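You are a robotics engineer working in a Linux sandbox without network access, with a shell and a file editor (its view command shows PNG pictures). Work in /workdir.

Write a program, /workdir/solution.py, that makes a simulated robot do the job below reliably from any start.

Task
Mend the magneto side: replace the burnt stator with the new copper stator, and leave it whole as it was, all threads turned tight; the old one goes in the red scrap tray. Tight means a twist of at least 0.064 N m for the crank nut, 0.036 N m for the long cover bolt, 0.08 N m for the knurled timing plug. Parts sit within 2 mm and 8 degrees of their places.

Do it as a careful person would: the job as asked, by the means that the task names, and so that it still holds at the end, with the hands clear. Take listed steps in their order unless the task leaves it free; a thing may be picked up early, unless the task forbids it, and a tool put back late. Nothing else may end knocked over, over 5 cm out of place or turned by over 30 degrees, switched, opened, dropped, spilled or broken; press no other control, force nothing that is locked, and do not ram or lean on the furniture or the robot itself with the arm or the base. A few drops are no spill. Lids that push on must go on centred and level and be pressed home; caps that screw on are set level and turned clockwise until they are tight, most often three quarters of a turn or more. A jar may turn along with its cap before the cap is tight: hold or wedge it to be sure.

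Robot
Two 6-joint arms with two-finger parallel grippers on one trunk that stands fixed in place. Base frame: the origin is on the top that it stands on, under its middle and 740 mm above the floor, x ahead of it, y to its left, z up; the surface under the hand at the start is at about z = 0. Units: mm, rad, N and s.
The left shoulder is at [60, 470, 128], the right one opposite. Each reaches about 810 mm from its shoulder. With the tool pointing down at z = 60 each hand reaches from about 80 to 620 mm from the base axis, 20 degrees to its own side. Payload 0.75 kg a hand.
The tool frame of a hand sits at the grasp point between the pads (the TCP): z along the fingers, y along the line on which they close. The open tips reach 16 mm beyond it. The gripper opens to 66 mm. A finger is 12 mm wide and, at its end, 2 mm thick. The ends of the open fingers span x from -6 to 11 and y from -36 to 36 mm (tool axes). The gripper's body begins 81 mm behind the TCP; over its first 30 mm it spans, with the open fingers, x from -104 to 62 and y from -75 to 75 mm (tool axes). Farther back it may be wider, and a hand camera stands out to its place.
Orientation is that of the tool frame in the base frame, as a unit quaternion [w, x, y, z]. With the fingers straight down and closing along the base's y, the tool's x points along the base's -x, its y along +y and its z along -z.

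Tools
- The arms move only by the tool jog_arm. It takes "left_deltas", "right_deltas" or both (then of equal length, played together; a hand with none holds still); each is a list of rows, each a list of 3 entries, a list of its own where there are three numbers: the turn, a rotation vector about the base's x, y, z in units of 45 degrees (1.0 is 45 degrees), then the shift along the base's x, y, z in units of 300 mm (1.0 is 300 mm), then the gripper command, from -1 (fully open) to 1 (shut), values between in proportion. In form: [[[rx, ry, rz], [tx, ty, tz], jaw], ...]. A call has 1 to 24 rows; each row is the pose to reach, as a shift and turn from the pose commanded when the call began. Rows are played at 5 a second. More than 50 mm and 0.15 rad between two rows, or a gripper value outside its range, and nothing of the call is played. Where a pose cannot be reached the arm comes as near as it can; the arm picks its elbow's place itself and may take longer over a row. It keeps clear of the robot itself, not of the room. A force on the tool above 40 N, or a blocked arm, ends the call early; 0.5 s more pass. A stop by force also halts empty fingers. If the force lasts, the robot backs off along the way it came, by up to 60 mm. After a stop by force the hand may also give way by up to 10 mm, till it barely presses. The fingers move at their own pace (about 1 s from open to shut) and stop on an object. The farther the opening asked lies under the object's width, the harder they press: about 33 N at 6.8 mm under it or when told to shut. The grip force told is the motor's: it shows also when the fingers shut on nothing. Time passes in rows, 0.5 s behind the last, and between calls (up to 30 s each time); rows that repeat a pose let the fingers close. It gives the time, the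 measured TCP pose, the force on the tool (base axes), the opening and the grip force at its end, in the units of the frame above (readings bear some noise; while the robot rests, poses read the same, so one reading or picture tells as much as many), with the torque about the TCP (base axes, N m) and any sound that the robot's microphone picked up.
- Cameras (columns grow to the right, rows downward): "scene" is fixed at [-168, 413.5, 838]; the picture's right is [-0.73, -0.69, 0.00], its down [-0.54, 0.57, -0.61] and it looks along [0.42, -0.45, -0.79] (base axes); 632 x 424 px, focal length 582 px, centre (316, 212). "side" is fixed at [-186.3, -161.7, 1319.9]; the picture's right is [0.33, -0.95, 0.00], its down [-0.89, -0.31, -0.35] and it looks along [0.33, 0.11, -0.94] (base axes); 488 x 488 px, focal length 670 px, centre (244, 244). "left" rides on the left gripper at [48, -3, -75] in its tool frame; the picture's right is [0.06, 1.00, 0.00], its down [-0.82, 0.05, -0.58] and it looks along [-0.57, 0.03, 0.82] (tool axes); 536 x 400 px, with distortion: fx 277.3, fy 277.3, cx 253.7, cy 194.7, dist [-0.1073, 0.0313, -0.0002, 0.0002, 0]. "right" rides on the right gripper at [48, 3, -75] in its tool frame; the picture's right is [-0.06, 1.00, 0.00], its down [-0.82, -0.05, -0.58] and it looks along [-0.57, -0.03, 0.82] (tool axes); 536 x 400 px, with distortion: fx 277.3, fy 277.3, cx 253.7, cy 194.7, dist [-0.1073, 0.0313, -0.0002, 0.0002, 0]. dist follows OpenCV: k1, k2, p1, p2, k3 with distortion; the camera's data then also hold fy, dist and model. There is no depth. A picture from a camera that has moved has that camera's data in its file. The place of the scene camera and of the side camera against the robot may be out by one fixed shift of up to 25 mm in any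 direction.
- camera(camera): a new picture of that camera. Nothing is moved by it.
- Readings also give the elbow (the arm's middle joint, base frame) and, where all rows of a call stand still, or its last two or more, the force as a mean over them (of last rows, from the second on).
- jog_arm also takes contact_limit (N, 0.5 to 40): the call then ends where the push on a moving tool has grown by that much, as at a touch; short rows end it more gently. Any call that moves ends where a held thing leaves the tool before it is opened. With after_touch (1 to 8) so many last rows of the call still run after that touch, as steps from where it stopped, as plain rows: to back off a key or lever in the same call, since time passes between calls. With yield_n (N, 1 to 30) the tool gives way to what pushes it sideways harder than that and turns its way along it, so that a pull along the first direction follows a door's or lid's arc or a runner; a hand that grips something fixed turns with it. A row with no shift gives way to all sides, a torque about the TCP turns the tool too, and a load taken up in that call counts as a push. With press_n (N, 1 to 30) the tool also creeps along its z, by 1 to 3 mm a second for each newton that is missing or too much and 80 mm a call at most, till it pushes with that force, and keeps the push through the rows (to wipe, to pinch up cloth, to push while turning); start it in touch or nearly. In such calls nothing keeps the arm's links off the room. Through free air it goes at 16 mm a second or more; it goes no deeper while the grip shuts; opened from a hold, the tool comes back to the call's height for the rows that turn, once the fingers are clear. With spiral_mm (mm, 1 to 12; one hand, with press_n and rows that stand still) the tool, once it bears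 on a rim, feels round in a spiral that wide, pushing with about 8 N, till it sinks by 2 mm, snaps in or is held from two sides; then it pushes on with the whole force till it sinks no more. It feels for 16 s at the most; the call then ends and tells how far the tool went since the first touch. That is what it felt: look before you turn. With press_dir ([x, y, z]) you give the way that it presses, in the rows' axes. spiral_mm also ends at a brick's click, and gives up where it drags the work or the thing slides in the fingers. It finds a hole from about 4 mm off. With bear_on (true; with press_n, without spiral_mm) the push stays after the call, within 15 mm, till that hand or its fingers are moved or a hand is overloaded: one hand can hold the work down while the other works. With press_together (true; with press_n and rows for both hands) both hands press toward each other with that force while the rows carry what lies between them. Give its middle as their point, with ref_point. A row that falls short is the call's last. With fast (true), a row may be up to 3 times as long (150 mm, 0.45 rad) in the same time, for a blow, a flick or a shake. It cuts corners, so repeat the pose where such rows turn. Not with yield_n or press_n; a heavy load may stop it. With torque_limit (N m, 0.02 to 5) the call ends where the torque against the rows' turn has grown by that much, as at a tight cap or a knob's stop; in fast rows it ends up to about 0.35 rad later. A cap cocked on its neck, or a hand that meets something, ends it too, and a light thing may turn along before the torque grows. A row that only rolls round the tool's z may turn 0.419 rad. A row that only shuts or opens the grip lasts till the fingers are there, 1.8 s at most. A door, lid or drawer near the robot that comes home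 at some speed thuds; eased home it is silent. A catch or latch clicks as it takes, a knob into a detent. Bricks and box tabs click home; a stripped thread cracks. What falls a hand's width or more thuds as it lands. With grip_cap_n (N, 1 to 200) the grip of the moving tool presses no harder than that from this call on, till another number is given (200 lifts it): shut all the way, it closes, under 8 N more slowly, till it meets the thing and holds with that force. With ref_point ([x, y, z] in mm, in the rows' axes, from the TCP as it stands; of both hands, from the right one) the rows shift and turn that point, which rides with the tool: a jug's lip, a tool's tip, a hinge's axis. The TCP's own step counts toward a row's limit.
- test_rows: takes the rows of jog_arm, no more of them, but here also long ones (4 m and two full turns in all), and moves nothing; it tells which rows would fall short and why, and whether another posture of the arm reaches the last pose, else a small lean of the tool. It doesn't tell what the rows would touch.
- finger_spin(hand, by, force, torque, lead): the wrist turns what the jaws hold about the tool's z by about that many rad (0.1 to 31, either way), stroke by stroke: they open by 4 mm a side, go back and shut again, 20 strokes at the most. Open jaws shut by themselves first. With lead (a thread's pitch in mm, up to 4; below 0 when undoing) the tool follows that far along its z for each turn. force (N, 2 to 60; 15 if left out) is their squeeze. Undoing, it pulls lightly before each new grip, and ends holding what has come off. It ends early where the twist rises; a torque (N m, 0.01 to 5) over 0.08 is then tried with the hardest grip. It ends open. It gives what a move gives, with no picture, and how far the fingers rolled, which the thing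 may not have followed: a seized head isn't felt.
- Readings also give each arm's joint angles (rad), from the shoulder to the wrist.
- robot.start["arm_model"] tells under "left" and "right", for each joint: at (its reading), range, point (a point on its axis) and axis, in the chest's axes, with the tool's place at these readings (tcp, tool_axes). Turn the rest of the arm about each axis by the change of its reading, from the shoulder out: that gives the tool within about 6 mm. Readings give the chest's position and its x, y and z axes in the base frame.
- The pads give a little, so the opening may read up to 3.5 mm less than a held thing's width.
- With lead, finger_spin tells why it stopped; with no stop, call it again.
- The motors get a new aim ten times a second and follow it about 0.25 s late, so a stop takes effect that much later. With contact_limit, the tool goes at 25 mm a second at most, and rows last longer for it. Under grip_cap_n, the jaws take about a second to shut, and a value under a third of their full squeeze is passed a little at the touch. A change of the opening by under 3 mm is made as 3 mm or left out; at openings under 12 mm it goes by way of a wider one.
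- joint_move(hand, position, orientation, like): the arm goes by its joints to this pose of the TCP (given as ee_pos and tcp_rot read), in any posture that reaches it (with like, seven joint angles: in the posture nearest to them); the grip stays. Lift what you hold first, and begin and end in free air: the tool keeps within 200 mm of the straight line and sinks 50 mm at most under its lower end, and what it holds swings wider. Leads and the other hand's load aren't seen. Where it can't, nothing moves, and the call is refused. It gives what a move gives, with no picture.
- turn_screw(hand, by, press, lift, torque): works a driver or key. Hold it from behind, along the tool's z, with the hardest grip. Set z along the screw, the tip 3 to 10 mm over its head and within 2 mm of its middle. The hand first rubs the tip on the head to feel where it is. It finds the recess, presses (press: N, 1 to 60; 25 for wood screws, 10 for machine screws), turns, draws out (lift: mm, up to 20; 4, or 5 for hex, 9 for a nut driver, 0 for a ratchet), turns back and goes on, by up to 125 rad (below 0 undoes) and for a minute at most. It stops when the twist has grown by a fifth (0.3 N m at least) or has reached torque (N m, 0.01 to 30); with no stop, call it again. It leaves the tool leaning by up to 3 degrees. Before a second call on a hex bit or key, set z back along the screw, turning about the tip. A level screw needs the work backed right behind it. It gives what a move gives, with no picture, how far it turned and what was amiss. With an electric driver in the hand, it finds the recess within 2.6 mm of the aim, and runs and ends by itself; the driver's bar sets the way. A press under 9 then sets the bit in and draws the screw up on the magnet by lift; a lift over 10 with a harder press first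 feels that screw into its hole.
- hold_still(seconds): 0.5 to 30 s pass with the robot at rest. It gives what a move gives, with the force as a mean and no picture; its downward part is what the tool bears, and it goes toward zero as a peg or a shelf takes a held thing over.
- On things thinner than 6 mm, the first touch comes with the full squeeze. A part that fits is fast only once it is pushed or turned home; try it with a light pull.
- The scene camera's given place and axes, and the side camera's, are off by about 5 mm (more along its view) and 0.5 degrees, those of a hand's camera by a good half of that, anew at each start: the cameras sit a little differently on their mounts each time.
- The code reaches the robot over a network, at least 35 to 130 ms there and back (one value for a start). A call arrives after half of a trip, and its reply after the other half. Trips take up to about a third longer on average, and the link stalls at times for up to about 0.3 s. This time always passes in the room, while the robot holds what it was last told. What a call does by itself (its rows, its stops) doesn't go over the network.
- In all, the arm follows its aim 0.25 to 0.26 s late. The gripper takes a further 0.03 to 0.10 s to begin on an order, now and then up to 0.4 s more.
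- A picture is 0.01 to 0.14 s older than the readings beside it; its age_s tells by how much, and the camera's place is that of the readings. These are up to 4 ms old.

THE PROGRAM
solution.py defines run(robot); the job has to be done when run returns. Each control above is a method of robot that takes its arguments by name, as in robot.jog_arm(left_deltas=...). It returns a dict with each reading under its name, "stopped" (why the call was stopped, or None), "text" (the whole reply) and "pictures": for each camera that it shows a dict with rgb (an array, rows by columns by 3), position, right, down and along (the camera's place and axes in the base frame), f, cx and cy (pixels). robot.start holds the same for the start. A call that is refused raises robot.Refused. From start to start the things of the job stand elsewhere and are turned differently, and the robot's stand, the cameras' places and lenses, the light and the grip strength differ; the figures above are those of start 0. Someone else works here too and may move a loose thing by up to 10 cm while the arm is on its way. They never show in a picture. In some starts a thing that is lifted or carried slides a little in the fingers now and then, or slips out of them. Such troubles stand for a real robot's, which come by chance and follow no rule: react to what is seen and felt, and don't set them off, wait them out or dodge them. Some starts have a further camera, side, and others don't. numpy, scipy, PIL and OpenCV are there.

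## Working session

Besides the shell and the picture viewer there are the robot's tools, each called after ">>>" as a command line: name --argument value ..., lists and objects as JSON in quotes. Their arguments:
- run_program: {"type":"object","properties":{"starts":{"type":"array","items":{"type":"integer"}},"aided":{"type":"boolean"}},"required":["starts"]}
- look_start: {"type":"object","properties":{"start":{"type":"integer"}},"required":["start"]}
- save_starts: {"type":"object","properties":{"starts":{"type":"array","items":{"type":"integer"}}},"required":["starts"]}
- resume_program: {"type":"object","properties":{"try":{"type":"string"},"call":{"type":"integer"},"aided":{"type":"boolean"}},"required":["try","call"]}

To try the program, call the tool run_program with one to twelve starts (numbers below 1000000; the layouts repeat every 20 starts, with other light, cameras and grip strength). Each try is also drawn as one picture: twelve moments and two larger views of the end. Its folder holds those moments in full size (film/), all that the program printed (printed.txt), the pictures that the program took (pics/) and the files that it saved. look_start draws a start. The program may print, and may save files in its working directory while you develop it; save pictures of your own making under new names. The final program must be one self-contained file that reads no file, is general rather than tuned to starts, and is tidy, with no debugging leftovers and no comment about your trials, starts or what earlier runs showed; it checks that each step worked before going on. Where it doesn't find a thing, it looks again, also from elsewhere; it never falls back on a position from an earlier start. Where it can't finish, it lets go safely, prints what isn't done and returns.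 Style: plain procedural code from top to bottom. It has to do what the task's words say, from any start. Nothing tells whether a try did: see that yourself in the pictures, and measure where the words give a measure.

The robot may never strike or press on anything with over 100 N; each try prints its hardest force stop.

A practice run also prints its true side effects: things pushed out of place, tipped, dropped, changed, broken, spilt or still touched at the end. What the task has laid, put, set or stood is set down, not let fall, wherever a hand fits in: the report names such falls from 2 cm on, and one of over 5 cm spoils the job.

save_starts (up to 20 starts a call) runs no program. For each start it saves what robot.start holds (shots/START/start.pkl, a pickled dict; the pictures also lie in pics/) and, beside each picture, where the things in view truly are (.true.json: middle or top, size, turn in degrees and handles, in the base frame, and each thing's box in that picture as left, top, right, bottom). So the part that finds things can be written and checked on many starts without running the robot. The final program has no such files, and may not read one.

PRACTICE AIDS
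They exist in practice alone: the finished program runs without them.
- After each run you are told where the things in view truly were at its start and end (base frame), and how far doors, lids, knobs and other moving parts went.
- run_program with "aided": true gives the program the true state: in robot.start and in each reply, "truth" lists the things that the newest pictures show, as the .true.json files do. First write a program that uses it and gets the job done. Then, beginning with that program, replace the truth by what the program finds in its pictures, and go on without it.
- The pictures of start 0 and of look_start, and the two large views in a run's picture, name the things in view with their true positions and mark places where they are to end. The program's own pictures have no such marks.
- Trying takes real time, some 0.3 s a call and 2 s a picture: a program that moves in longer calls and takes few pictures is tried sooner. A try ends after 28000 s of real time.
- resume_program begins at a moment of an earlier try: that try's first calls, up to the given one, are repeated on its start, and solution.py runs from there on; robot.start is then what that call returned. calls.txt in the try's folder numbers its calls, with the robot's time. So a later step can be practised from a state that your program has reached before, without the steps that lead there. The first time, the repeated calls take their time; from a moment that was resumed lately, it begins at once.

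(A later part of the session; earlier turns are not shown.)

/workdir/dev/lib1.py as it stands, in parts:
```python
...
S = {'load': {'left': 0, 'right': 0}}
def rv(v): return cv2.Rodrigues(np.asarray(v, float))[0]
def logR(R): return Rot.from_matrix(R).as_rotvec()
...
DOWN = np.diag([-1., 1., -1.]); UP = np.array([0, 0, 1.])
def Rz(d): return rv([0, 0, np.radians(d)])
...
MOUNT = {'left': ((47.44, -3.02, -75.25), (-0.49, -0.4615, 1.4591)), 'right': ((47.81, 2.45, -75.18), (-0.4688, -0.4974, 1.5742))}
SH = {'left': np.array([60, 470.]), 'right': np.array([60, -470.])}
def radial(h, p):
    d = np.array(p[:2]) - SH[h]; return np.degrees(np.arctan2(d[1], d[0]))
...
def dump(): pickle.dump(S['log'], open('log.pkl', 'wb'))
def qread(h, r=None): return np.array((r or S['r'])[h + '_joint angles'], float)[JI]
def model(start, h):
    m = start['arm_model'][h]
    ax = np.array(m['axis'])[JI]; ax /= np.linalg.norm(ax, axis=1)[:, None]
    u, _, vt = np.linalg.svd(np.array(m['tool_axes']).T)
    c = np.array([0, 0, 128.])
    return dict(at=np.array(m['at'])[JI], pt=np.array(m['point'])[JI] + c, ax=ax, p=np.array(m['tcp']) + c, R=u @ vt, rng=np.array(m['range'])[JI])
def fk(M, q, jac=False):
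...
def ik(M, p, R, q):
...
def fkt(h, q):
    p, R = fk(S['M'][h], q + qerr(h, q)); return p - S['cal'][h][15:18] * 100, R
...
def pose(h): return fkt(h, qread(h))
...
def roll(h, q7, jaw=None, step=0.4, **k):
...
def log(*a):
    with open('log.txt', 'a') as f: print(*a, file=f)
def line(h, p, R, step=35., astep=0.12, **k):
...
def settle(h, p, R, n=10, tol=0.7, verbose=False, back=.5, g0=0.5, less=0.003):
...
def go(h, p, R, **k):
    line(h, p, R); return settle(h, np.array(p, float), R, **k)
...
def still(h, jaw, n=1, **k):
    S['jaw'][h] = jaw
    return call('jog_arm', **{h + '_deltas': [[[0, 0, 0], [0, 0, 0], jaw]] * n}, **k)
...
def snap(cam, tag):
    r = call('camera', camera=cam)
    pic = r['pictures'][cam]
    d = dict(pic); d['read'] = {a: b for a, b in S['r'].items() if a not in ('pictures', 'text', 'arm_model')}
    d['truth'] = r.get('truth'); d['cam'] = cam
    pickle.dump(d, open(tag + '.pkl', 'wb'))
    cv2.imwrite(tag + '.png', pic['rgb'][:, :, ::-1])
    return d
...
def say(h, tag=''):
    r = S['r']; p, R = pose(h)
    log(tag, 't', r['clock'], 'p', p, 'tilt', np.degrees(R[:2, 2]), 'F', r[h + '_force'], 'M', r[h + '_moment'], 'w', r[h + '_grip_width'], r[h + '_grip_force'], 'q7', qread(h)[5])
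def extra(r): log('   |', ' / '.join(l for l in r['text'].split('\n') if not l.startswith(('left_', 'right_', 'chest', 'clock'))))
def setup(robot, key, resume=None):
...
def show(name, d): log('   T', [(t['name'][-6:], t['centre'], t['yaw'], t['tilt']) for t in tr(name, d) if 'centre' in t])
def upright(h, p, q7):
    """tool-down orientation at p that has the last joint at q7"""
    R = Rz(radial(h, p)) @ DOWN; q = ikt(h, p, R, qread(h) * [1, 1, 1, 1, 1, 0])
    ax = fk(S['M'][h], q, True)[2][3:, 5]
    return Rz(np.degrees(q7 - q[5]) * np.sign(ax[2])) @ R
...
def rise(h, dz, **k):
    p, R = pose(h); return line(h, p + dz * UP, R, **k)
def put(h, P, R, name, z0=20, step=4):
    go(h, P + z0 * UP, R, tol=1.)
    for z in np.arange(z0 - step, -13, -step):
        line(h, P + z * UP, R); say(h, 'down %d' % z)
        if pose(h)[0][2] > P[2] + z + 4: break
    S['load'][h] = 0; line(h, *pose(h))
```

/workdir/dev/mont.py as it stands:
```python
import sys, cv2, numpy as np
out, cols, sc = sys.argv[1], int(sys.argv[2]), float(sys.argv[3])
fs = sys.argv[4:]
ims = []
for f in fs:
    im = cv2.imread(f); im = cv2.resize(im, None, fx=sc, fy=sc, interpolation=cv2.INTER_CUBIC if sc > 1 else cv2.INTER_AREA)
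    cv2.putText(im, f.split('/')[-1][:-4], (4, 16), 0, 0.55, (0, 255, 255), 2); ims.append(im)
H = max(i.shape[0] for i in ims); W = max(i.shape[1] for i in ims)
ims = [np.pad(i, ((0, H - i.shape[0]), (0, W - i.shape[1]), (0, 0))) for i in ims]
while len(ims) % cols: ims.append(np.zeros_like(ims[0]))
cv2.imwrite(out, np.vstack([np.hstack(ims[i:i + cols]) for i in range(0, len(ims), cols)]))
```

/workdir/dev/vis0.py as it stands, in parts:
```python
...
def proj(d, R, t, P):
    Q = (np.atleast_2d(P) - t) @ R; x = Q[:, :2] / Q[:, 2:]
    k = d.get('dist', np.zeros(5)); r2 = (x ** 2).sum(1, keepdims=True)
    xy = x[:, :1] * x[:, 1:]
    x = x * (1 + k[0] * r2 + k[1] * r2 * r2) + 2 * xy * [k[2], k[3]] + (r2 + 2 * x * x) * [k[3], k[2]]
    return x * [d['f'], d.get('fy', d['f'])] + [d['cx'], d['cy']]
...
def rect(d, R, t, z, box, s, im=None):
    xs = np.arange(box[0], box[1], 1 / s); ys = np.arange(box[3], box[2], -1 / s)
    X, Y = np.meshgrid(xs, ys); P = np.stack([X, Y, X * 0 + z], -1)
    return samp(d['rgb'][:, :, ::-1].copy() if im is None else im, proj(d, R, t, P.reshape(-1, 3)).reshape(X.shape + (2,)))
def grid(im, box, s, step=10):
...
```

View /tmp/m.png

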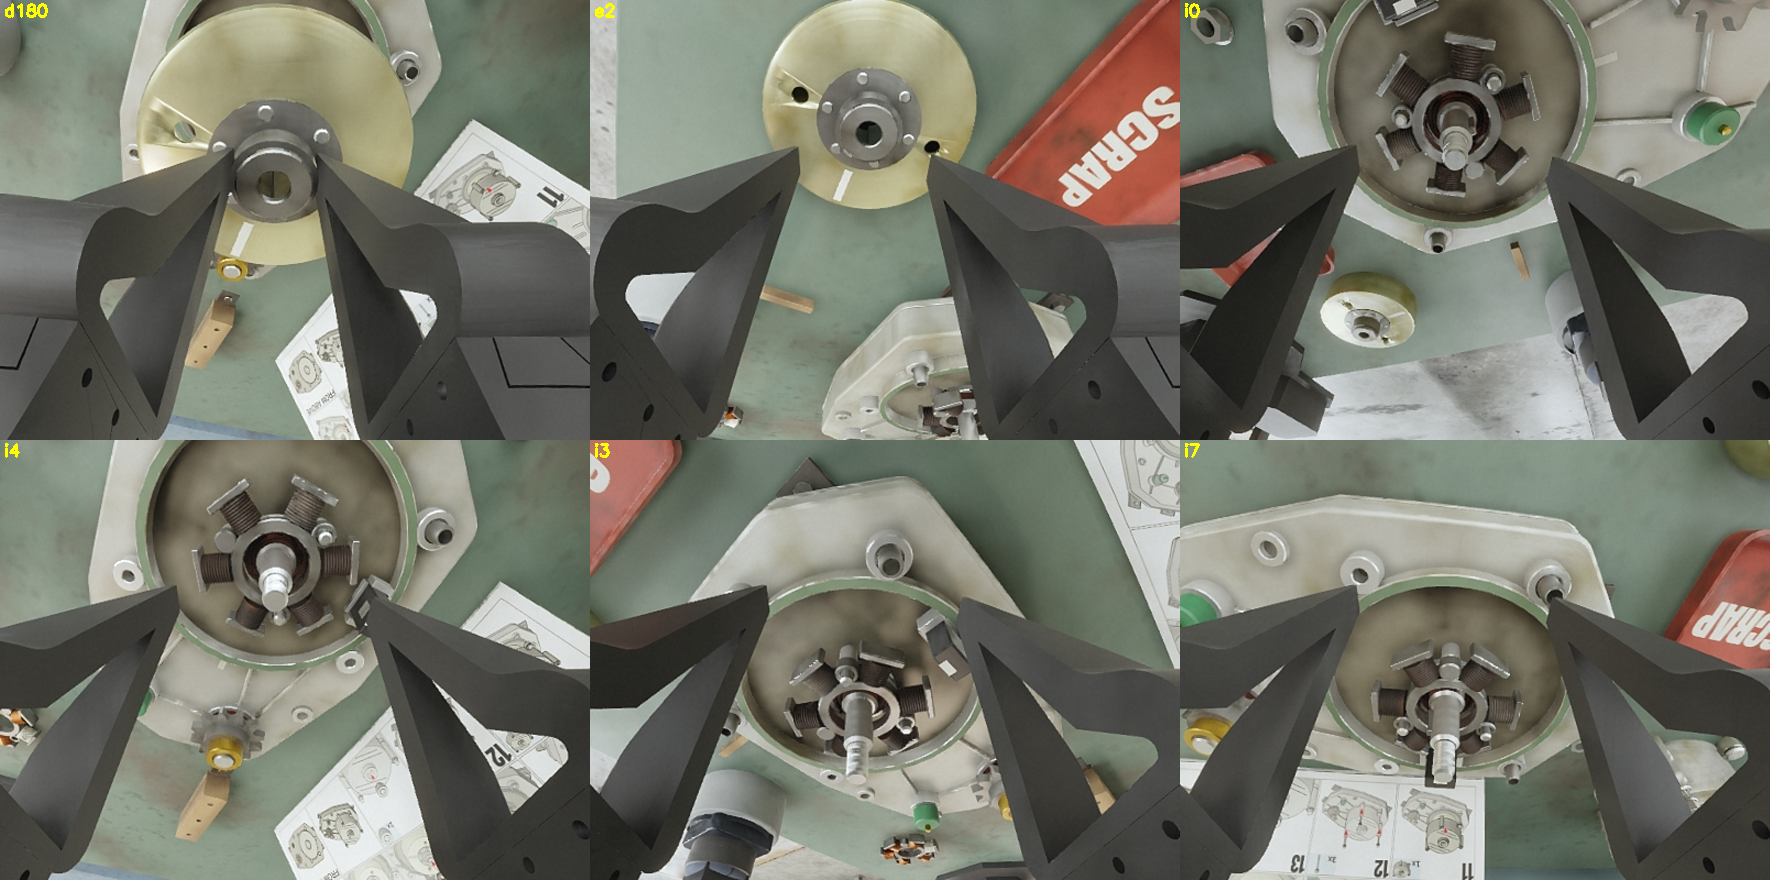

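```bash
cd /workdir && cat > /tmp/a.py <<'E'
exec(open('/workdir/dev/vis0.py').read())
exec(open('/workdir/dev/lib1.py').read())
st = pickle.load(open('/workdir/runs/004_start16/start.pkl', 'rb'))
S['M'] = {h: model(st, h) for h in SH}
c = pickle.load(open('/workdir/dev/cal0.pkl', 'rb')); S['cal'] = {h: c[16, h] for h in SH}
for h,z in (('left',-3.82),('right',2.34)): S['cal'][h][17] += (S['cal'][h][8] * 100 - z) / 100
def campose(d):
    h=d['cam']; x=S['cal'][h]; p,R=fkt(h,qread(h,d['read']))
    mt=np.array(MOUNT[h][0])+x[6:9]*100; mt[2]=MOUNT[h][0][2]+{'left':-3.82,'right':2.34}[h]
    return R@rv(x[9:12])@rv(MOUNT[h][1]), p+R@mt
E
cat > /tmp/b.py <<'E'
exec(open('/tmp/a.py').read())
ims=[]
for k in (0,4,8,3,5,7):
    d=pickle.load(open('runs/018_start16/i%d.pkl'%k,'rb')); R,t=campose(d); box=(-50,50,-50,50)
    ims.append(grid(rect(d,R,t-[245,60,0],69,box,5.8),box,5.8))
cv2.imwrite('/tmp/m.png',np.vstack([np.hstack(ims[:3]),np.hstack(ims[3:])]))
print(d['truth'])
E
python /tmp/b.py
```

```text
[{'name': 'small flywheel', 'centre': [70.0, 229.0, 19.0], 'size': [100.0, 99.0, 38.0], 'yaw': -86.0, 'tilt': 0, 'foot_top_z': [0.0, 38.0]}, {'name': 'thick washer', 'centre': [70.0, 229.0, 40.0], 'size': [25.0, 25.0, 3.0], 'yaw': -86.0, 'tilt': 0, 'foot_top_z': [38.0, 41.0]}, {'name': 'small sprocket', 'centre': [270.0, -72.0, 69.0], 'size': [54.0, 54.0, 14.0], 'yaw': -90.0, 'tilt': 0, 'foot_top_z': [62.0, 77.0]}, {'name': 'hollow dowel', 'centre': [309.0, 110.0, 60.0], 'size': [10.0, 10.0, 20.0], 'yaw': -87.0, 'tilt': 0, 'foot_top_z': [50.0, 70.0]}, {'name': 'hollow dowel', 'centre': [175.0, 100.0, 60.0], 'size': [10.0, 10.0, 20.0], 'yaw': -86.0, 'tilt': 0, 'foot_top_z': [50.0, 70.0]}, {'name': 'domed magneto cover', 'centre': [410.0, 317.0, 34.0], 'size': [160.0, 158.0, 68.0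], 'yaw': -90.0, 'tilt': 0, 'foot_top_z': [0.0, 68.0]}, {'name': 'oil seal', 'centre': [245.0, 60.0, 55.0], 'size': [32.0, 32.0, 9.0], 'yaw': -90.0, 'tilt': 0, 'foot_top_z': [50.0, 59.0]}, {'name': 'oil seal', 'centre': [270.0, -72.0, 55.0], 'size': [32.0, 32.0, 9.0], 'yaw': -90.0, 'tilt': 0, 'foot_top_z': [50.0, 59.0]}, {'name': 'neutral switch', 'centre': [200.0, -65.0, 64.0], 'size': [20.0, 20.0, 28.0], 'yaw': -90.0, 'tilt': 0, 'foot_top_z': [50.0, 78.0]}, {'name': 'copper stator', 'centre': [61.0, -233.0, 8.0], 'size': [79.0, 79.0, 15.0], 'yaw': 158.0, 'tilt': 0, 'foot_top_z': [0.0, 15.0]}, {'name': 'pick-up coil', 'centre': [303.0, 60.0, 64.0], 'size': [20.0, 11.0, 28.0], 'yaw': -90.0, 'tilt': 0, 'foot_top_z': [50.0, 78.0]}, {'name': 'sprocket collar', 'centre': [270.0, -72.0, 81.0], 'size': [25.0, 25.0, 9.0], 'yaw': -90.0, 'tilt': 0, 'foot_top_z': [77.0, 86.0]}, {'name': 'crank nut', 'centre': [342.0, 188.0, 6.0], 'size': [21.0, 20.0, 11.0], 'yaw': -17.0, 'tilt': 0, 'foot_top_z': [0.0, 11.0]}, {'name': 'long cover bolt', 'centre': [481.0, 271.0, 37.0], 'size': [14.0, 14.0, 73.0], 'yaw': 92.0, 'tilt': 0, 'foot_top_z': [0.0, 73.0]}, {'name': 'long cover bolt', 'centre': [408.0, 388.0, 37.0], 'size': [14.0, 14.0, 73.0], 'yaw': -27.0, 'tilt': 0, 'foot_top_z': [0.0, 73.0]}, {'name': 'long cover bolt', 'centre': [343.0, 266.0, 37.0], 'size': [14.0, 14.0, 73.0], 'yaw': 67.0, 'tilt': 0, 'foot_top_z': [0.0, 73.0]}]
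```

View /tmp/m.png

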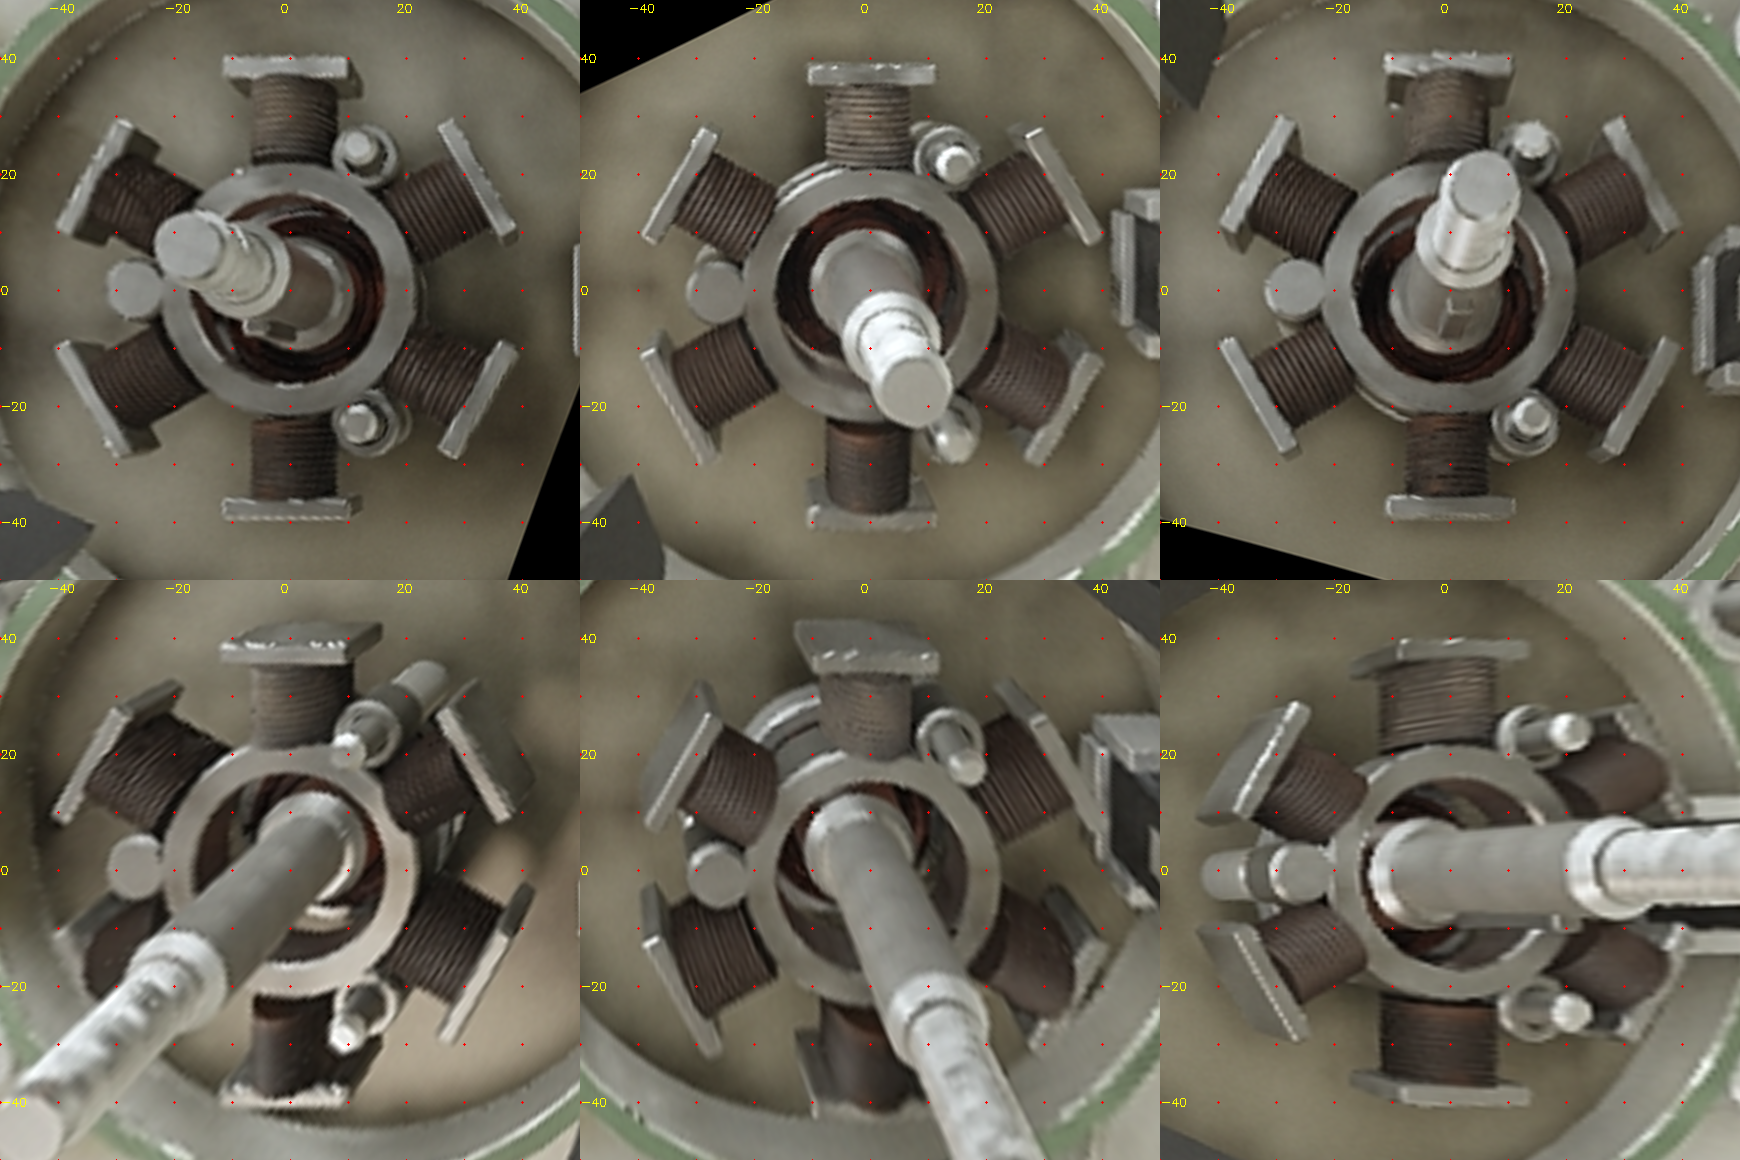

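```bash
cd /workdir && cat > /tmp/b.py <<'E'
exec(open('/tmp/a.py').read())
M=S['M']['right']; print(M['rng'], M['pt'], M['ax'], M['p'], M['at'])
for z in (85,110,135,160):
  for tilt in (0,10,20):
    R=rv([np.radians(tilt),0,0])@Rz(90)@DOWN; q=ik(M,np.array([240,60,z]),R,np.array([1.2,1.2,1.,0,1.2,0]))
    p,R2,J=fk(M,q,True); print(z,tilt,q,np.round(p),np.linalg.svd(J[:3,:3]/1000)[1], R[:,2])
ims=[]
for k in range(27):
    f='runs/004_start16/r%03d.pkl'%k
    if not os.path.exists(f): continue
    d=pickle.load(open(f,'rb')); R,t=campose(d); box=(-50,50,-50,50)
    uv=proj(d,R,t,np.array([61,-233,8.]))[0]; print(k,uv,t)
E
python /tmp/b.py
```

```text
[[-3.05  3.05]
 [-1.82  1.22]
 [ 0.03  3.11]
 [-3.05  3.05]
 [-1.83  2.2 ]
 [-3.05  3.05]] [[  60.  -470.    80. ]
 [  60.  -470.   128. ]
 [ 141.9 -322.8  383.3]
 [ 233.2 -158.8  452.3]
 [ 278.9  -76.8  486.8]
 [ 278.   -78.4  382.1]] [[ 0.    0.    1.  ]
 [-0.87  0.49  0.  ]
 [-0.87  0.49  0.  ]
 [ 0.46  0.82  0.35]
 [-0.87  0.49  0.  ]
 [-0.01 -0.02 -1.  ]] [277.3 -79.8 287.1] [1.06 0.39 0.83 0.   1.94 1.06]
85 0 [ 1.24  0.82  0.77 -0.    1.56 -0.33] [240.  60.  85.] [0.65 0.56 0.16] [ 0.  0. -1.]
85 10 [ 1.22  0.66  1.07  0.06  1.25 -0.36] [240.  60.  85.] [0.67 0.56 0.18] [ 0.    0.17 -0.98]
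85 20 [ 1.2   0.55  1.3   0.15  0.98 -0.44] [240.  60.  85.] [0.69 0.56 0.2 ] [ 0.    0.34 -0.94]
110 0 [ 1.24  0.82  0.67 -0.    1.64 -0.33] [240.  60. 110.] [0.64 0.56 0.15] [ 0.  0. -1.]
110 10 [ 1.22  0.65  1.01  0.06  1.32 -0.36] [240.  60. 110.] [0.66 0.56 0.18] [ 0.    0.17 -0.98]
110 20 [ 1.2   0.52  1.25  0.14  1.05 -0.42] [240.  60. 110.] [0.68 0.56 0.19] [ 0.    0.34 -0.94]
135 0 [ 1.24  0.85  0.54 -0.    1.75 -0.33] [240.  60. 135.] [0.64 0.56 0.13] [ 0.  0. -1.]
135 10 [ 1.22  0.64  0.93  0.06  1.4  -0.35] [240.  60. 135.] [0.66 0.56 0.17] [ 0.    0.17 -0.98]
135 20 [ 1.2   0.51  1.19  0.14  1.12 -0.41] [240.  60. 135.] [0.68 0.56 0.19] [ 0.    0.34 -0.94]
160 0 [ 1.24  0.99  0.19 -0.    1.97 -0.33] [240.  60. 160.] [0.62 0.56 0.09] [ 0.  0. -1.]
160 10 [ 1.22  0.65  0.84  0.06  1.49 -0.35] [240.  60. 160.] [0.65 0.56 0.16] [ 0.    0.17 -0.98]
160 20 [ 1.2   0.5   1.12  0.13  1.2  -0.4 ] [240.  60. 160.] [0.67 0.56 0.19] [ 0.    0.34 -0.94]
0 [ 330.82 -783.2 ] [178.86 -96.81 297.59]
1 [ 330.73 -785.14] [179.04 -96.39 298.2 ]
2 [ -19.35 -423.86] [158.1  -72.96 301.29]
3 [ 514.87 -215.99] [209.8  -98.61 296.22]
4 [529.69  50.84] [249.83 -45.24 285.38]
5 [-66.33 -31.16] [168.79  -4.64 294.11]
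6 [ 36.11 172.48] [194.31  39.26 293.81]
7 [-290.63 -395.89] [174.5   -1.6  293.26]
8 [  927.78 -9167.25] [200.29 -39.85 289.26]
9 [ 638.32 -132.09] [246.18 -36.19 286.13]
10 [428.64 204.42] [266.24   5.09 287.24]
11 [ 852.7  -525.83] [264.08 -84.57 259.62]
12 [-365.4 -843.8] [122.56 -32.22 265.25]
13 [ -42.01 -506.95] [108.78 -82.67 248.48]
14 [ 668.28 -433.07] [ 235.14 -134.31  243.53]
15 [  456.91 -1557.25] [ 173.46 -112.81  237.91]
16 [ 295.42 -137.81] [179.63 -98.66 295.95]
17 [  10413.52 -138778.27] [ 173.54 -108.66  272.72]
18 [ 156.51 -841.81] [ 195.58 -102.89  289.89]
19 [  716.17 -1655.4 ] [160.95 -90.57 285.9 ]
20 [ 295.72 -352.84] [179.68 -95.56 368.53]
21 [ 289.38 -232.77] [ 167.19 -126.77  345.5 ]
22 [ 317.06 -235.75] [ 152.33 -166.31  247.93]
23 [ 421.68 -603.48] [ 152.22 -169.52  185.62]
24 [ 605.72 -331.94] [ 232.13 -198.28  214.08]
25 [ 392.72 -105.09] [ 176.86 -228.29  237.22]
26 [ 506.76 -190.79] [ 175.8  -230.25  163.53]
```

```bash
cd /workdir && cat >> dev/lib1.py <<'E'
def facing(h, p, yaw, period=360):
    """tool-down orientation of this yaw, the one nearest the middle of the wrist's range; rolls there"""
    y = radial(h, p); R = Rz(y + (yaw - y + period / 2) % period - period / 2) @ DOWN
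    return R
def turnto(h, R, **k):
    p, R0 = pose(h); ax = fk(S['M'][h], qread(h), True)[2][3:, 5]
    q7 = qread(h)[5] + logR(R @ R0.T) @ ax
    return roll(h, (q7 + np.pi) % (2 * np.pi) - np.pi, **k)
E
cat > /tmp/p.py <<'E'
def run(robot):
    setup(robot, 16, ('018_start16', 504)); E = np.array([245, 60, 0.]); h = 'left'
    R = facing(h, E, 90, 180); turnto(h, R, jaw=-1); off = np.array([-4.3, 0, 0]) - 3.2 * R[:, 0]; G = E + off
    line(h, G + 150 * UP, R); go(h, G + 100 * UP, R); snap(h, 'a0'); go(h, G + 79 * UP, R); say(h); snap(h, 'a1')
    still(h, 1., 1, grip_cap_n=200); say(h); d = snap(h, 'a2'); show('burnt', d); S['load'][h] = 1
    for z in (84, 90, 100, 120, 150):
        r = line(h, G + z * UP, R, step=10); say(h, 'lift'); extra(r); d = snap(h, 'd%d' % z); show('burnt', d)
    P = np.array([210, 274, 0.]) + off
    line(h, P + 150 * UP, R); line(h, P + 70 * UP, R); put(h, P + 24.5 * UP, R, 'stator', 16)
    still(h, -1); d = snap(h, 'e'); show('burnt', d); line(h, P + 150 * UP, R); snap(h, 'e2')
    k = 0
    for q7 in (-1.2, 0, 1.2):
        R = upright(h, E + 130 * UP, q7)
        if k == 0: line(h, E + 150 * UP, upright(h, E + 130 * UP, 0))
        roll(h, q7, jaw=-1)
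        for dd, z in ((0, 135), (70, 105)):
            P = E + R[:, 0] * dd
            line(h, P + 140 * UP, R); go(h, P + z * UP, R, tol=1.5); d = snap(h, 'i%d' % k); k += 1
        rise(h, 50)
    roll(h, 0); P = np.array([250, 330, 250.]); line(h, P, upright(h, P, 0))
    h = 'right'; N = np.array([61, -233, 0.]); k = 0
    R = upright(h, N + 150 * UP, 0); turnto(h, upright(h, pose(h)[0], 0)); line(h, N + 200 * UP, R)
    for q7 in (-1.5, 0, 1.5):
        R = upright(h, N + 130 * UP, q7); roll(h, q7, jaw=-1)
        for dd, z in ((0, 120), (0, 60), (50, 50)):
            P = N + R[:, 0] * dd
            go(h, P + z * UP, R, tol=1.5); d = snap(h, 'n%d' % k); k += 1
        rise(h, 70)
    show('copper', d); log(len(S['log']))
    dump()
E
cat dev/lib1.py /tmp/p.py > solution.py
```

```text
(no output)
```

>>> resume_program --try "018_start16" --call 504 --aided true

```text
start 16: the program crashed; ended at 819 s after 42 calls; force stops 6, the hardest at 59 N; side effects: none; picture: runs/019_start16/film.png
truly, at the start (base frame, mm): small sprocket middle [270.0, -72.0, 69.0], turned -90.0 degrees; domed magneto cover middle [244.0, 69.0, 94.0], turned -90.0 degrees; neutral switch middle [200.0, -65.0, 64.0], turned -90.0 degrees; copper stator middle [61.0, -233.0, 8.0], turned 158.0 degrees; sprocket collar middle [270.0, -72.0, 81.0], turned -90.0 degrees; long cover bolt middle [316.0, 22.0, 88.0], turned -90.0 degrees; long cover bolt middle [242.0, 140.0, 88.0], turned -90.0 degrees; long cover bolt middle [177.0, 18.0, 88.0], turned -90.0 degrees; knurled timing plug middle [245.0, 60.0, 130.0], turned -90.0 degrees; mag scrap top [210.0, 274.0, 4.0], turned -95.0 degrees; red scrap tray middle [210.0, 274.0, 11.0], turned -95.0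 degrees; leaflet middle [513.0, -98.0, 133.0], turned -88.0 degrees
truly, at the end (base frame, mm): small flywheel middle [62.0, 186.0, 19.0], turned -82.0 degrees; small sprocket middle [270.0, -72.0, 69.0], turned -90.0 degrees; hollow dowel middle [309.0, 110.0, 60.0], turned -87.0 degrees; hollow dowel middle [175.0, 100.0, 60.0], turned -86.0 degrees; domed magneto cover middle [410.0, 317.0, 34.0], turned -90.0 degrees; oil seal middle [245.0, 60.0, 55.0], turned -90.0 degrees; oil seal middle [270.0, -72.0, 55.0], turned -90.0 degrees; neutral switch middle [200.0, -65.0, 64.0], turned -90.0 degrees; copper stator middle [61.0, -233.0, 8.0], turned 158.0 degrees; pick-up coil middle [303.0, 60.0, 64.0], turned -90.0 degrees; sprocket collar middle [270.0, -72.0, 81.0], turned -90.0 degrees; long cover bolt middle [481.0, 271.0, 37.0], turned 92.0 degrees; long cover bolt middle [408.0, 388.0, 37.0], turned -27.0 degrees; long cover bolt middle [343.0, 266.0, 37.0], turned 67.0 degrees; knurled timing plug middle [411.0, 309.0, 70.0], turned -90.0 degrees; burnt stator middle [245.0, 60.0, 66.0], turned -90.0 degrees
Traceback (most recent call last):
  File "solution.py", line 200, in run
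    line(h, P + 150 * UP, R); line(h, P + 70 * UP, R); put(h, P + 24.5 * UP, R, 'stator', 16)
                                                       ~~~^^^^^^^^^^^^^^^^^^^^^^^^^^^^^^^^^^^
  File "solution.py", line 179, in put
    go(h, P + z0 * UP, R, tol=1.)
    ~~^^^^^^^^^^^^^^^^^^^^^^^^^^^
  File "solution.py", line 123, in go
    line(h, p, R); return settle(h, np.array(p, float), R, **k)
                          ~~~~~~^^^^^^^^^^^^^^^^^^^^^^^^^^^^^^^
  File "solution.py", line 119, in settle
    send(h, [q + g0 * d + lead - sag] * 2 + [q + g0 * d + lead * (1 - back) - sag] * 2)
    ~~~~^^^^^^^^^^^^^^^^^^^^^^^^^^^^^^^^^^^^^^^^^^^^^^^^^^^^^^^^^^^^^^^^^^^^^^^^^^^^^^^
  File "solution.py", line 74, in send
    r = call('jog_arm', **{h + '_deltas': rows}, **k)
  File "solution.py", line 18, in call
    r = getattr(S['robot'], name)(**k)
Refused: row 1 steps farther than a row can; nothing moved
```

```bash
cd /workdir && cat runs/019_start16/log.txt | cut -c1-200 | grep -v 'allow a turn[^/]*$' && python dev/mont.py /tmp/m.png 3 1.1 runs/019_start16/{a2,e2,i2,i3,n3,n5}.png
```

```text
 t 806.9 p [242.95  52.32  87.09] tilt [ 0.23 -1.12] F [-2.1, 5.3, 11.5] M [-0.11, 0.29, -0.06] w 65.9 0.2 q7 -0.422
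 t 808.8 p [244.71  52.75  83.9 ] tilt [ 0.48 -0.76] F [1.4, -0.3, 7.1] M [0.24, 0.03, -0.04] w 13.5 32.5 q7 -0.412
   T []
lift t 810.2 p [244.71  52.75  83.9 ] tilt [ 0.48 -0.76] F [0.9, 3.3, -11.5] M [-0.62, 0.07, -0.15] w 13.5 32.8 q7 -0.412
   T []
lift t 811.6 p [244.75  52.65  83.55] tilt [ 0.44 -0.66] F [2.9, -2.8, -20.3] M [-0.84, -0.09, -0.13] w 13.5 32.8 q7 -0.41
   T []
STOP stopped in row 4 (left hand): the force on the tool passed its limit at 49 N (the readings are from after the stop); the commanded pose is now the measured one
lift t 813.1 p [245.19  52.99  83.19] tilt [ 0.09 -0.12] F [-2.0, 5.2, -0.6] M [-0.43, -0.08, 0.0] w 13.5 33.1 q7 -0.41
   | left joints allow a turn about the tool's z of: [2.618, -3.316] / stops so far: 1, the hardest at 49 N / stopped in row 4 (left hand): the force on the tool passed its limit at 49 N (the readings
   T []
STOP stopped in row 4 (left hand): the force on the tool passed its limit at 47 N (the readings are from after the stop); the commanded pose is now the measured one
lift t 814.5 p [245.23  52.9   83.41] tilt [0.02 0.04] F [-2.4, 4.2, 0.5] M [-0.42, -0.12, -0.05] w 13.5 33.1 q7 -0.41
   | left joints allow a turn about the tool's z of: [2.618, -3.316] / stops so far: 2, the hardest at 49 N / stopped in row 4 (left hand): the force on the tool passed its limit at 47 N (the readings
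   T []
STOP stopped in row 4 (left hand): the force on the tool passed its limit at 59 N (the readings are from after the stop); the commanded pose is now the measured one
lift t 815.9 p [245.38  52.55  83.68] tilt [-0.3   0.77] F [-0.5, 0.4, 2.8] M [-0.11, 0.07, -0.02] w 13.5 33.3 q7 -0.412
   | left joints allow a turn about the tool's z of: [2.618, -3.316] / stops so far: 3, the hardest at 59 N / stopped in row 4 (left hand): the force on the tool passed its limit at 59 N (the readings
   T []
STOP stopped in row 2 (left hand): the force on the tool passed its limit at 44 N (the readings are from after the stop); the commanded pose is now the measured one
STOP stopped in row 3 (left hand): the force on the tool passed its limit at 45 N (the readings are from after the stop); the commanded pose is now the measured one
STOP stopped in row 3 (left hand): the force on the tool passed its limit at 46 N (the readings are from after the stop); the commanded pose is now the measured one[ WARN:0@0.016] global loadsave.cpp:275 findDecoder imread_('runs/019_start16/e2.png'): can't open/read file: check file path/integrity
Traceback (most recent call last):
  File "/workdir/dev/mont.py", line 6, in <module>
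    im = cv2.imread(f); im = cv2.resize(im, None, fx=sc, fy=sc, interpolation=cv2.INTER_CUBIC if sc > 1 else cv2.INTER_AREA)
                             ~~~~~~~~~~^^^^^^^^^^^^^^^^^^^^^^^^^^^^^^^^^^^^^^^^^^^^^^^^^^^^^^^^^^^^^^^^^^^^^^^^^^^^^^^^^^^^^
cv2.error: OpenCV(4.12.0) /io/opencv/modules/imgproc/src/resize.cpp:4208: error: (-215:Assertion failed) !ssize.empty() in function 'resize'
```

View /tmp/m.png

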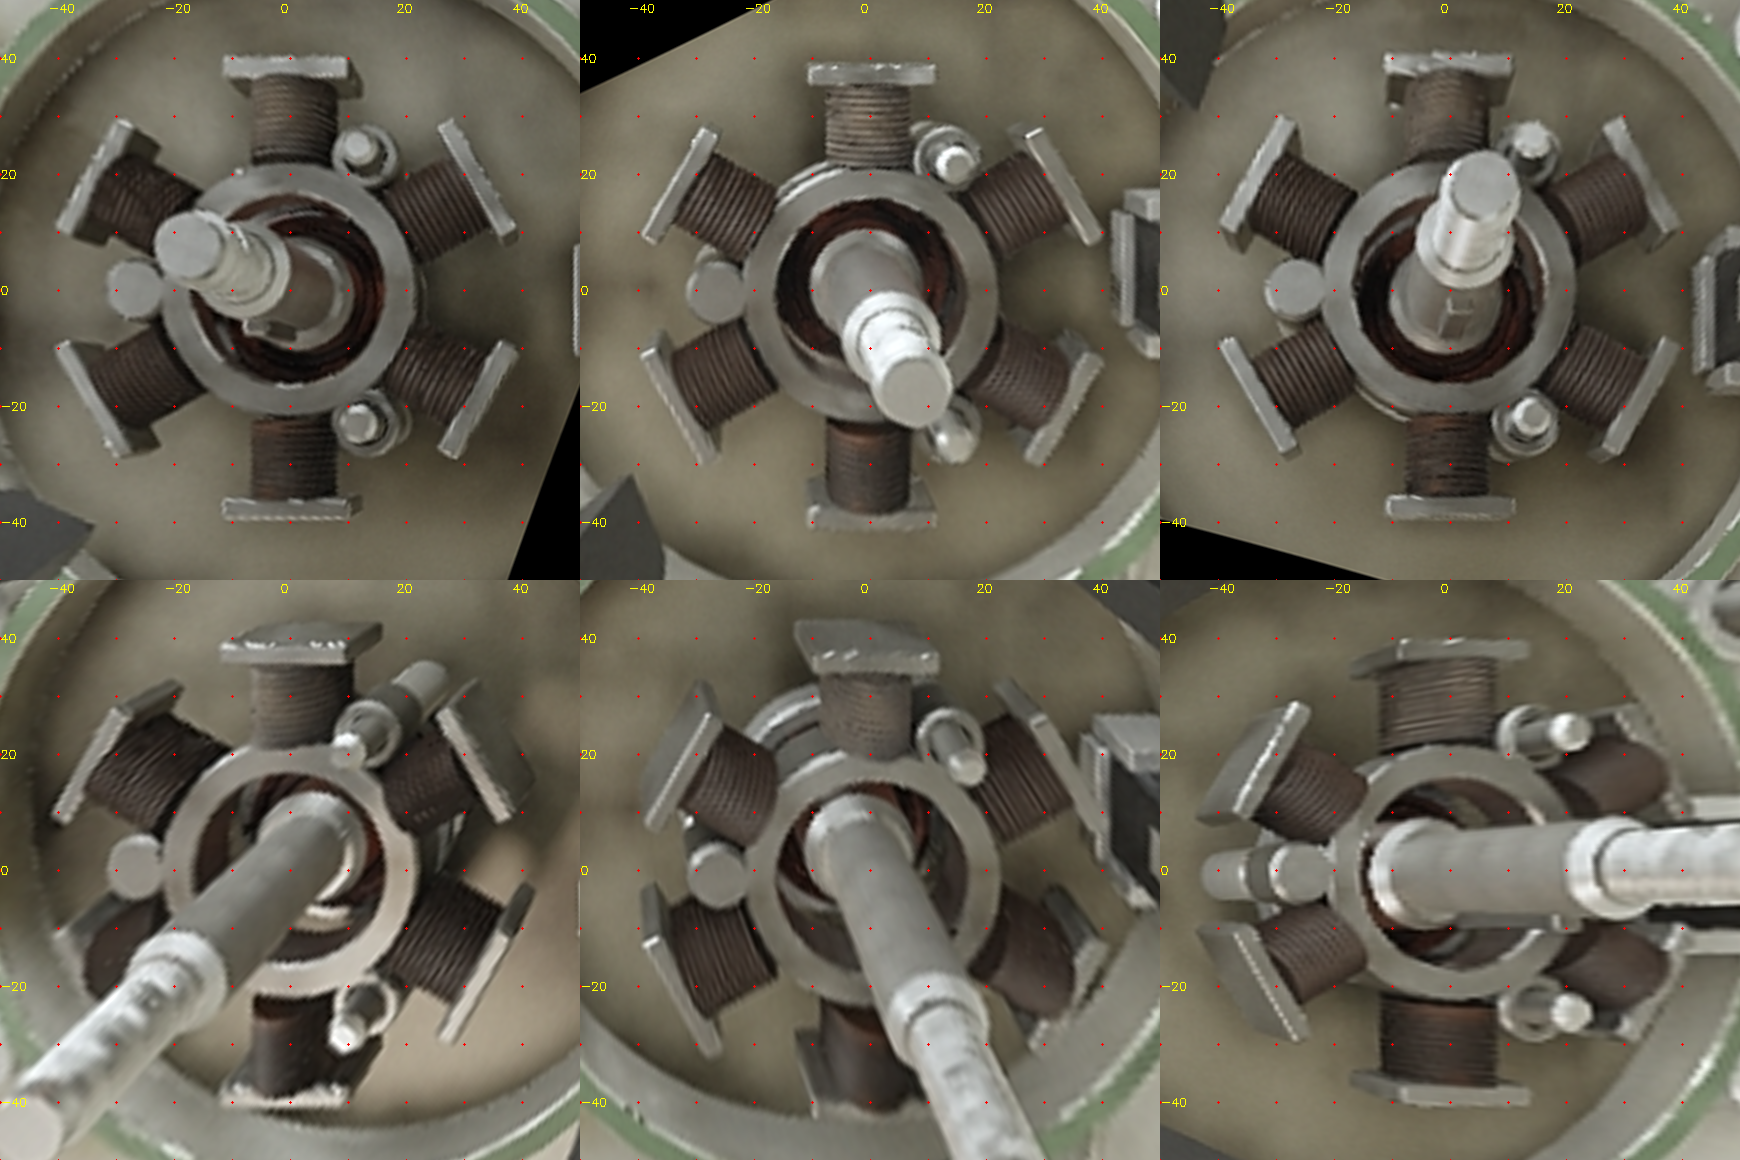

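```bash
cd /workdir && python dev/mont.py /tmp/m.png 3 1.1 runs/019_start16/{a0,a1,a2}.png; python - <<'E'
import pickle
L=pickle.load(open('/workdir/runs/018_start16/log.pkl','rb'))
last=None
for i,l in enumerate(L):
    t=[x for x in (l[2].get('truth') or []) if 'flyw' in x['name'] or 'washer' in x['name']]
    s=[(x['centre'],x['yaw']) for x in t]
    if s and s!=last and i>455: print(i,l[0],s); last=s
for k in('a0','a1','a2','d84'):
    d=pickle.load(open('/workdir/runs/019_start16/%s.pkl'%k,'rb')); print(k,[(x['name'],x['centre'],x['yaw']) for x in d['truth'] if 'flyw' in x['name'] or 'washer' in x['name'] or 'burnt' in x['name']])
E
ls runs/019_start16/film
```

```text
456 jog_arm [([70.0, 229.0, 19.0], -86.0), ([70.0, 229.0, 40.0], -86.0)]
a0 [('small flywheel', [62.0, 186.0, 19.0], -82.0), ('thick washer', [118.0, 191.0, 11.0], -85.0)]
a1 [('small flywheel', [62.0, 186.0, 19.0], -82.0), ('thick washer', [118.0, 191.0, 11.0], -85.0)]
a2 [('small flywheel', [62.0, 186.0, 19.0], -82.0), ('thick washer', [118.0, 191.0, 11.0], -85.0)]
d84 [('small flywheel', [62.0, 186.0, 19.0], -82.0), ('thick washer', [118.0, 191.0, 11.0], -85.0)]
00_651s.png
01_651s.png
02_686s.png
03_686s.png
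04_722s.png
05_722s.png
06_760s.png
07_760s.png
08_801s.png
09_801s.png
10_819s.png
11_819s.png
```

View /tmp/m.png

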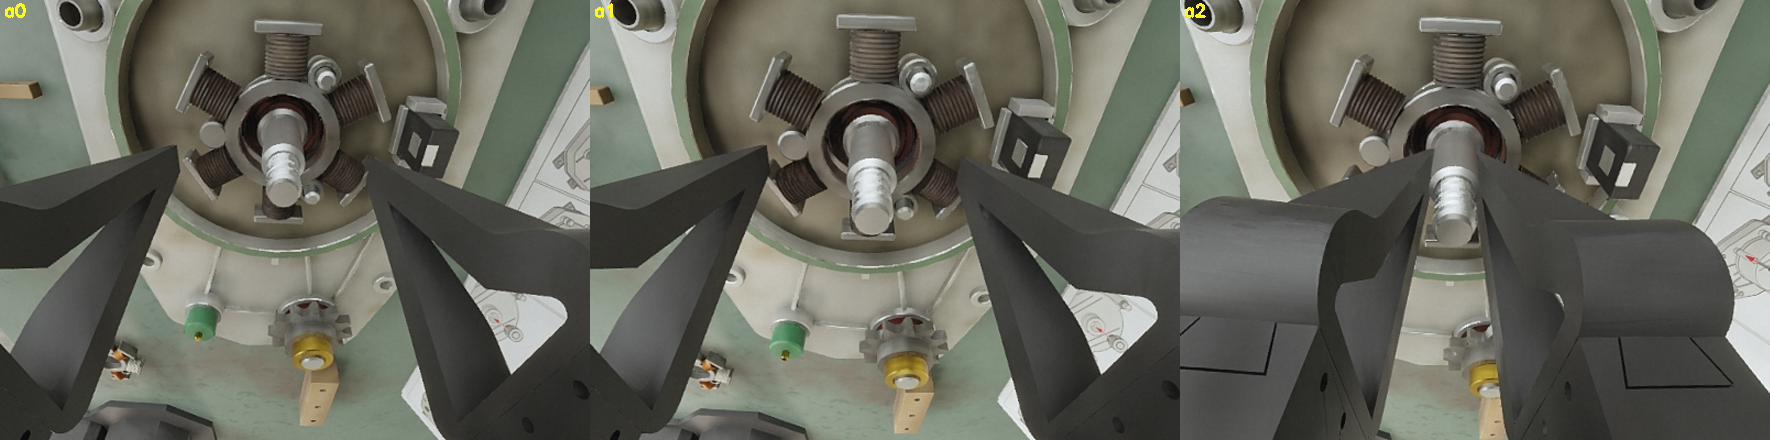

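View /workdir/runs/019_start16/film.png

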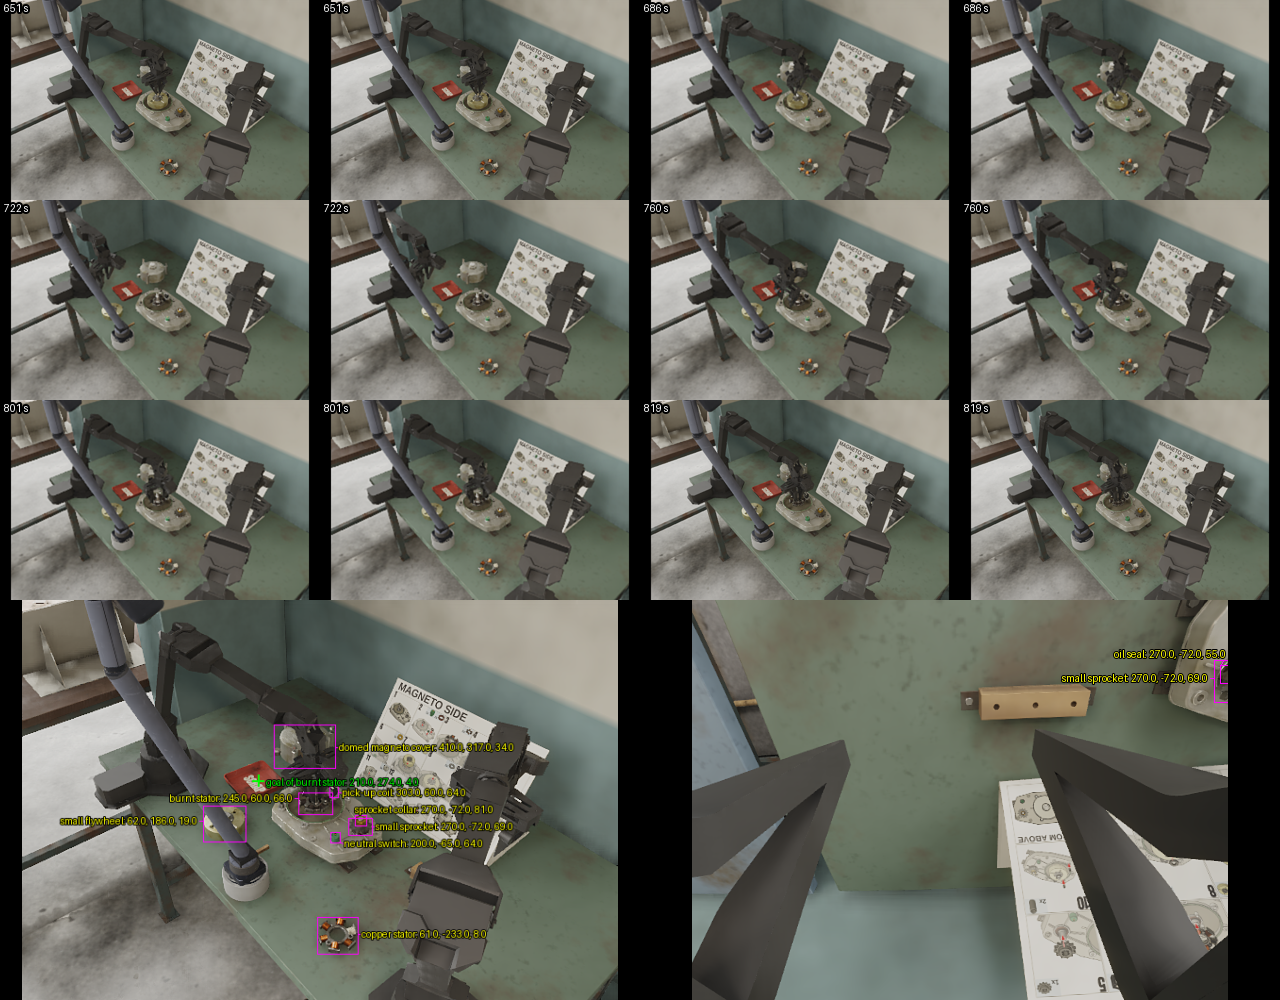

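```bash
cd /workdir && cat > /tmp/b.py <<'E'
exec(open('/tmp/a.py').read())
ims=[]
for k in ('a0','a1'):
    d=pickle.load(open('runs/019_start16/%s.pkl'%k,'rb')); R,t=campose(d); box=(-50,50,-50,50)
    p,Rt=fkt('left',qread('left',d['read'])); print(p,Rt[:,0],Rt[:,2])
    im=grid(rect(d,R,t-[245,60,0],69,box,7),box,7)
    for s in(-1,1):
        a=[p+Rt@[x,s*y,16]-[245,60,0] for x,y in((-1.76,33),(8.16,33),(8.16,35),(-1.76,35))]
        cv2.polylines(im,[np.int32([[(v[0]+50)*7,(50-v[1])*7] for v in a])],True,(255,255,0),1)
    ims.append(im)
cv2.imwrite('/tmp/m.png',np.hstack(ims))
E
python /tmp/b.py; cat runs/019_start16/calls.txt | sed -n 500,530p | tr '\n' ';'
cat > /tmp/p.py <<'E'
def peek(tag):
    d = snap('scene', tag); log(tag, S['r']['clock'], pose('left')[0]); show('flyw', d); show('washer', d)
def run(robot):
    setup(robot, 16, ('018_start16', 504)); E = np.array([245, 60, 0.]); h = 'left'
    peek('p0')
    R = facing(h, E, 90, 180); turnto(h, R, jaw=-1); off = np.array([-4.3, 0, 0]) - 3.2 * R[:, 0]; G = E + off
    peek('p1')
    line(h, G + 150 * UP, R); peek('p2'); line(h, G + 100 * UP, R); peek('p3'); settle(h, G + 100 * UP, R); peek('p4'); snap(h, 'a0')
    dump()
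E
cat dev/lib1.py /tmp/p.py > solution.py
```

```text
[242.48  53.87 101.88] [ 0.01  1.   -0.01] [ 0.   -0.01 -1.  ]
[242.95  52.32  87.09] [ 0.03  1.   -0.02] [ 0.   -0.02 -1.  ]
500 766.4 s camera;501 768.1 s jog_arm;502 769.4 s jog_arm;503 769.5 s camera;504 771.0 s jog_arm;505 773.4 s jog_arm;506 774.9 s jog_arm;507 776.3 s jog_arm;508 777.8 s jog_arm;509 779.2 s jog_arm;510 780.7 s jog_arm;511 782.1 s jog_arm;512 783.6 s jog_arm;513 785.0 s jog_arm;514 786.5 s jog_arm;515 788.0 s jog_arm;516 789.4 s jog_arm;517 790.9 s jog_arm;518 791.1 s camera;519 792.4 s jog_arm;520 793.8 s jog_arm;521 795.3 s jog_arm;522 796.7 s jog_arm;523 798.2 s jog_arm;524 799.6 s jog_arm;525 801.1 s jog_arm;526 802.5 s jog_arm;527 804.0 s jog_arm;528 805.4 s jog_arm;529 806.9 s jog_arm;530 807.1 s camera;
```

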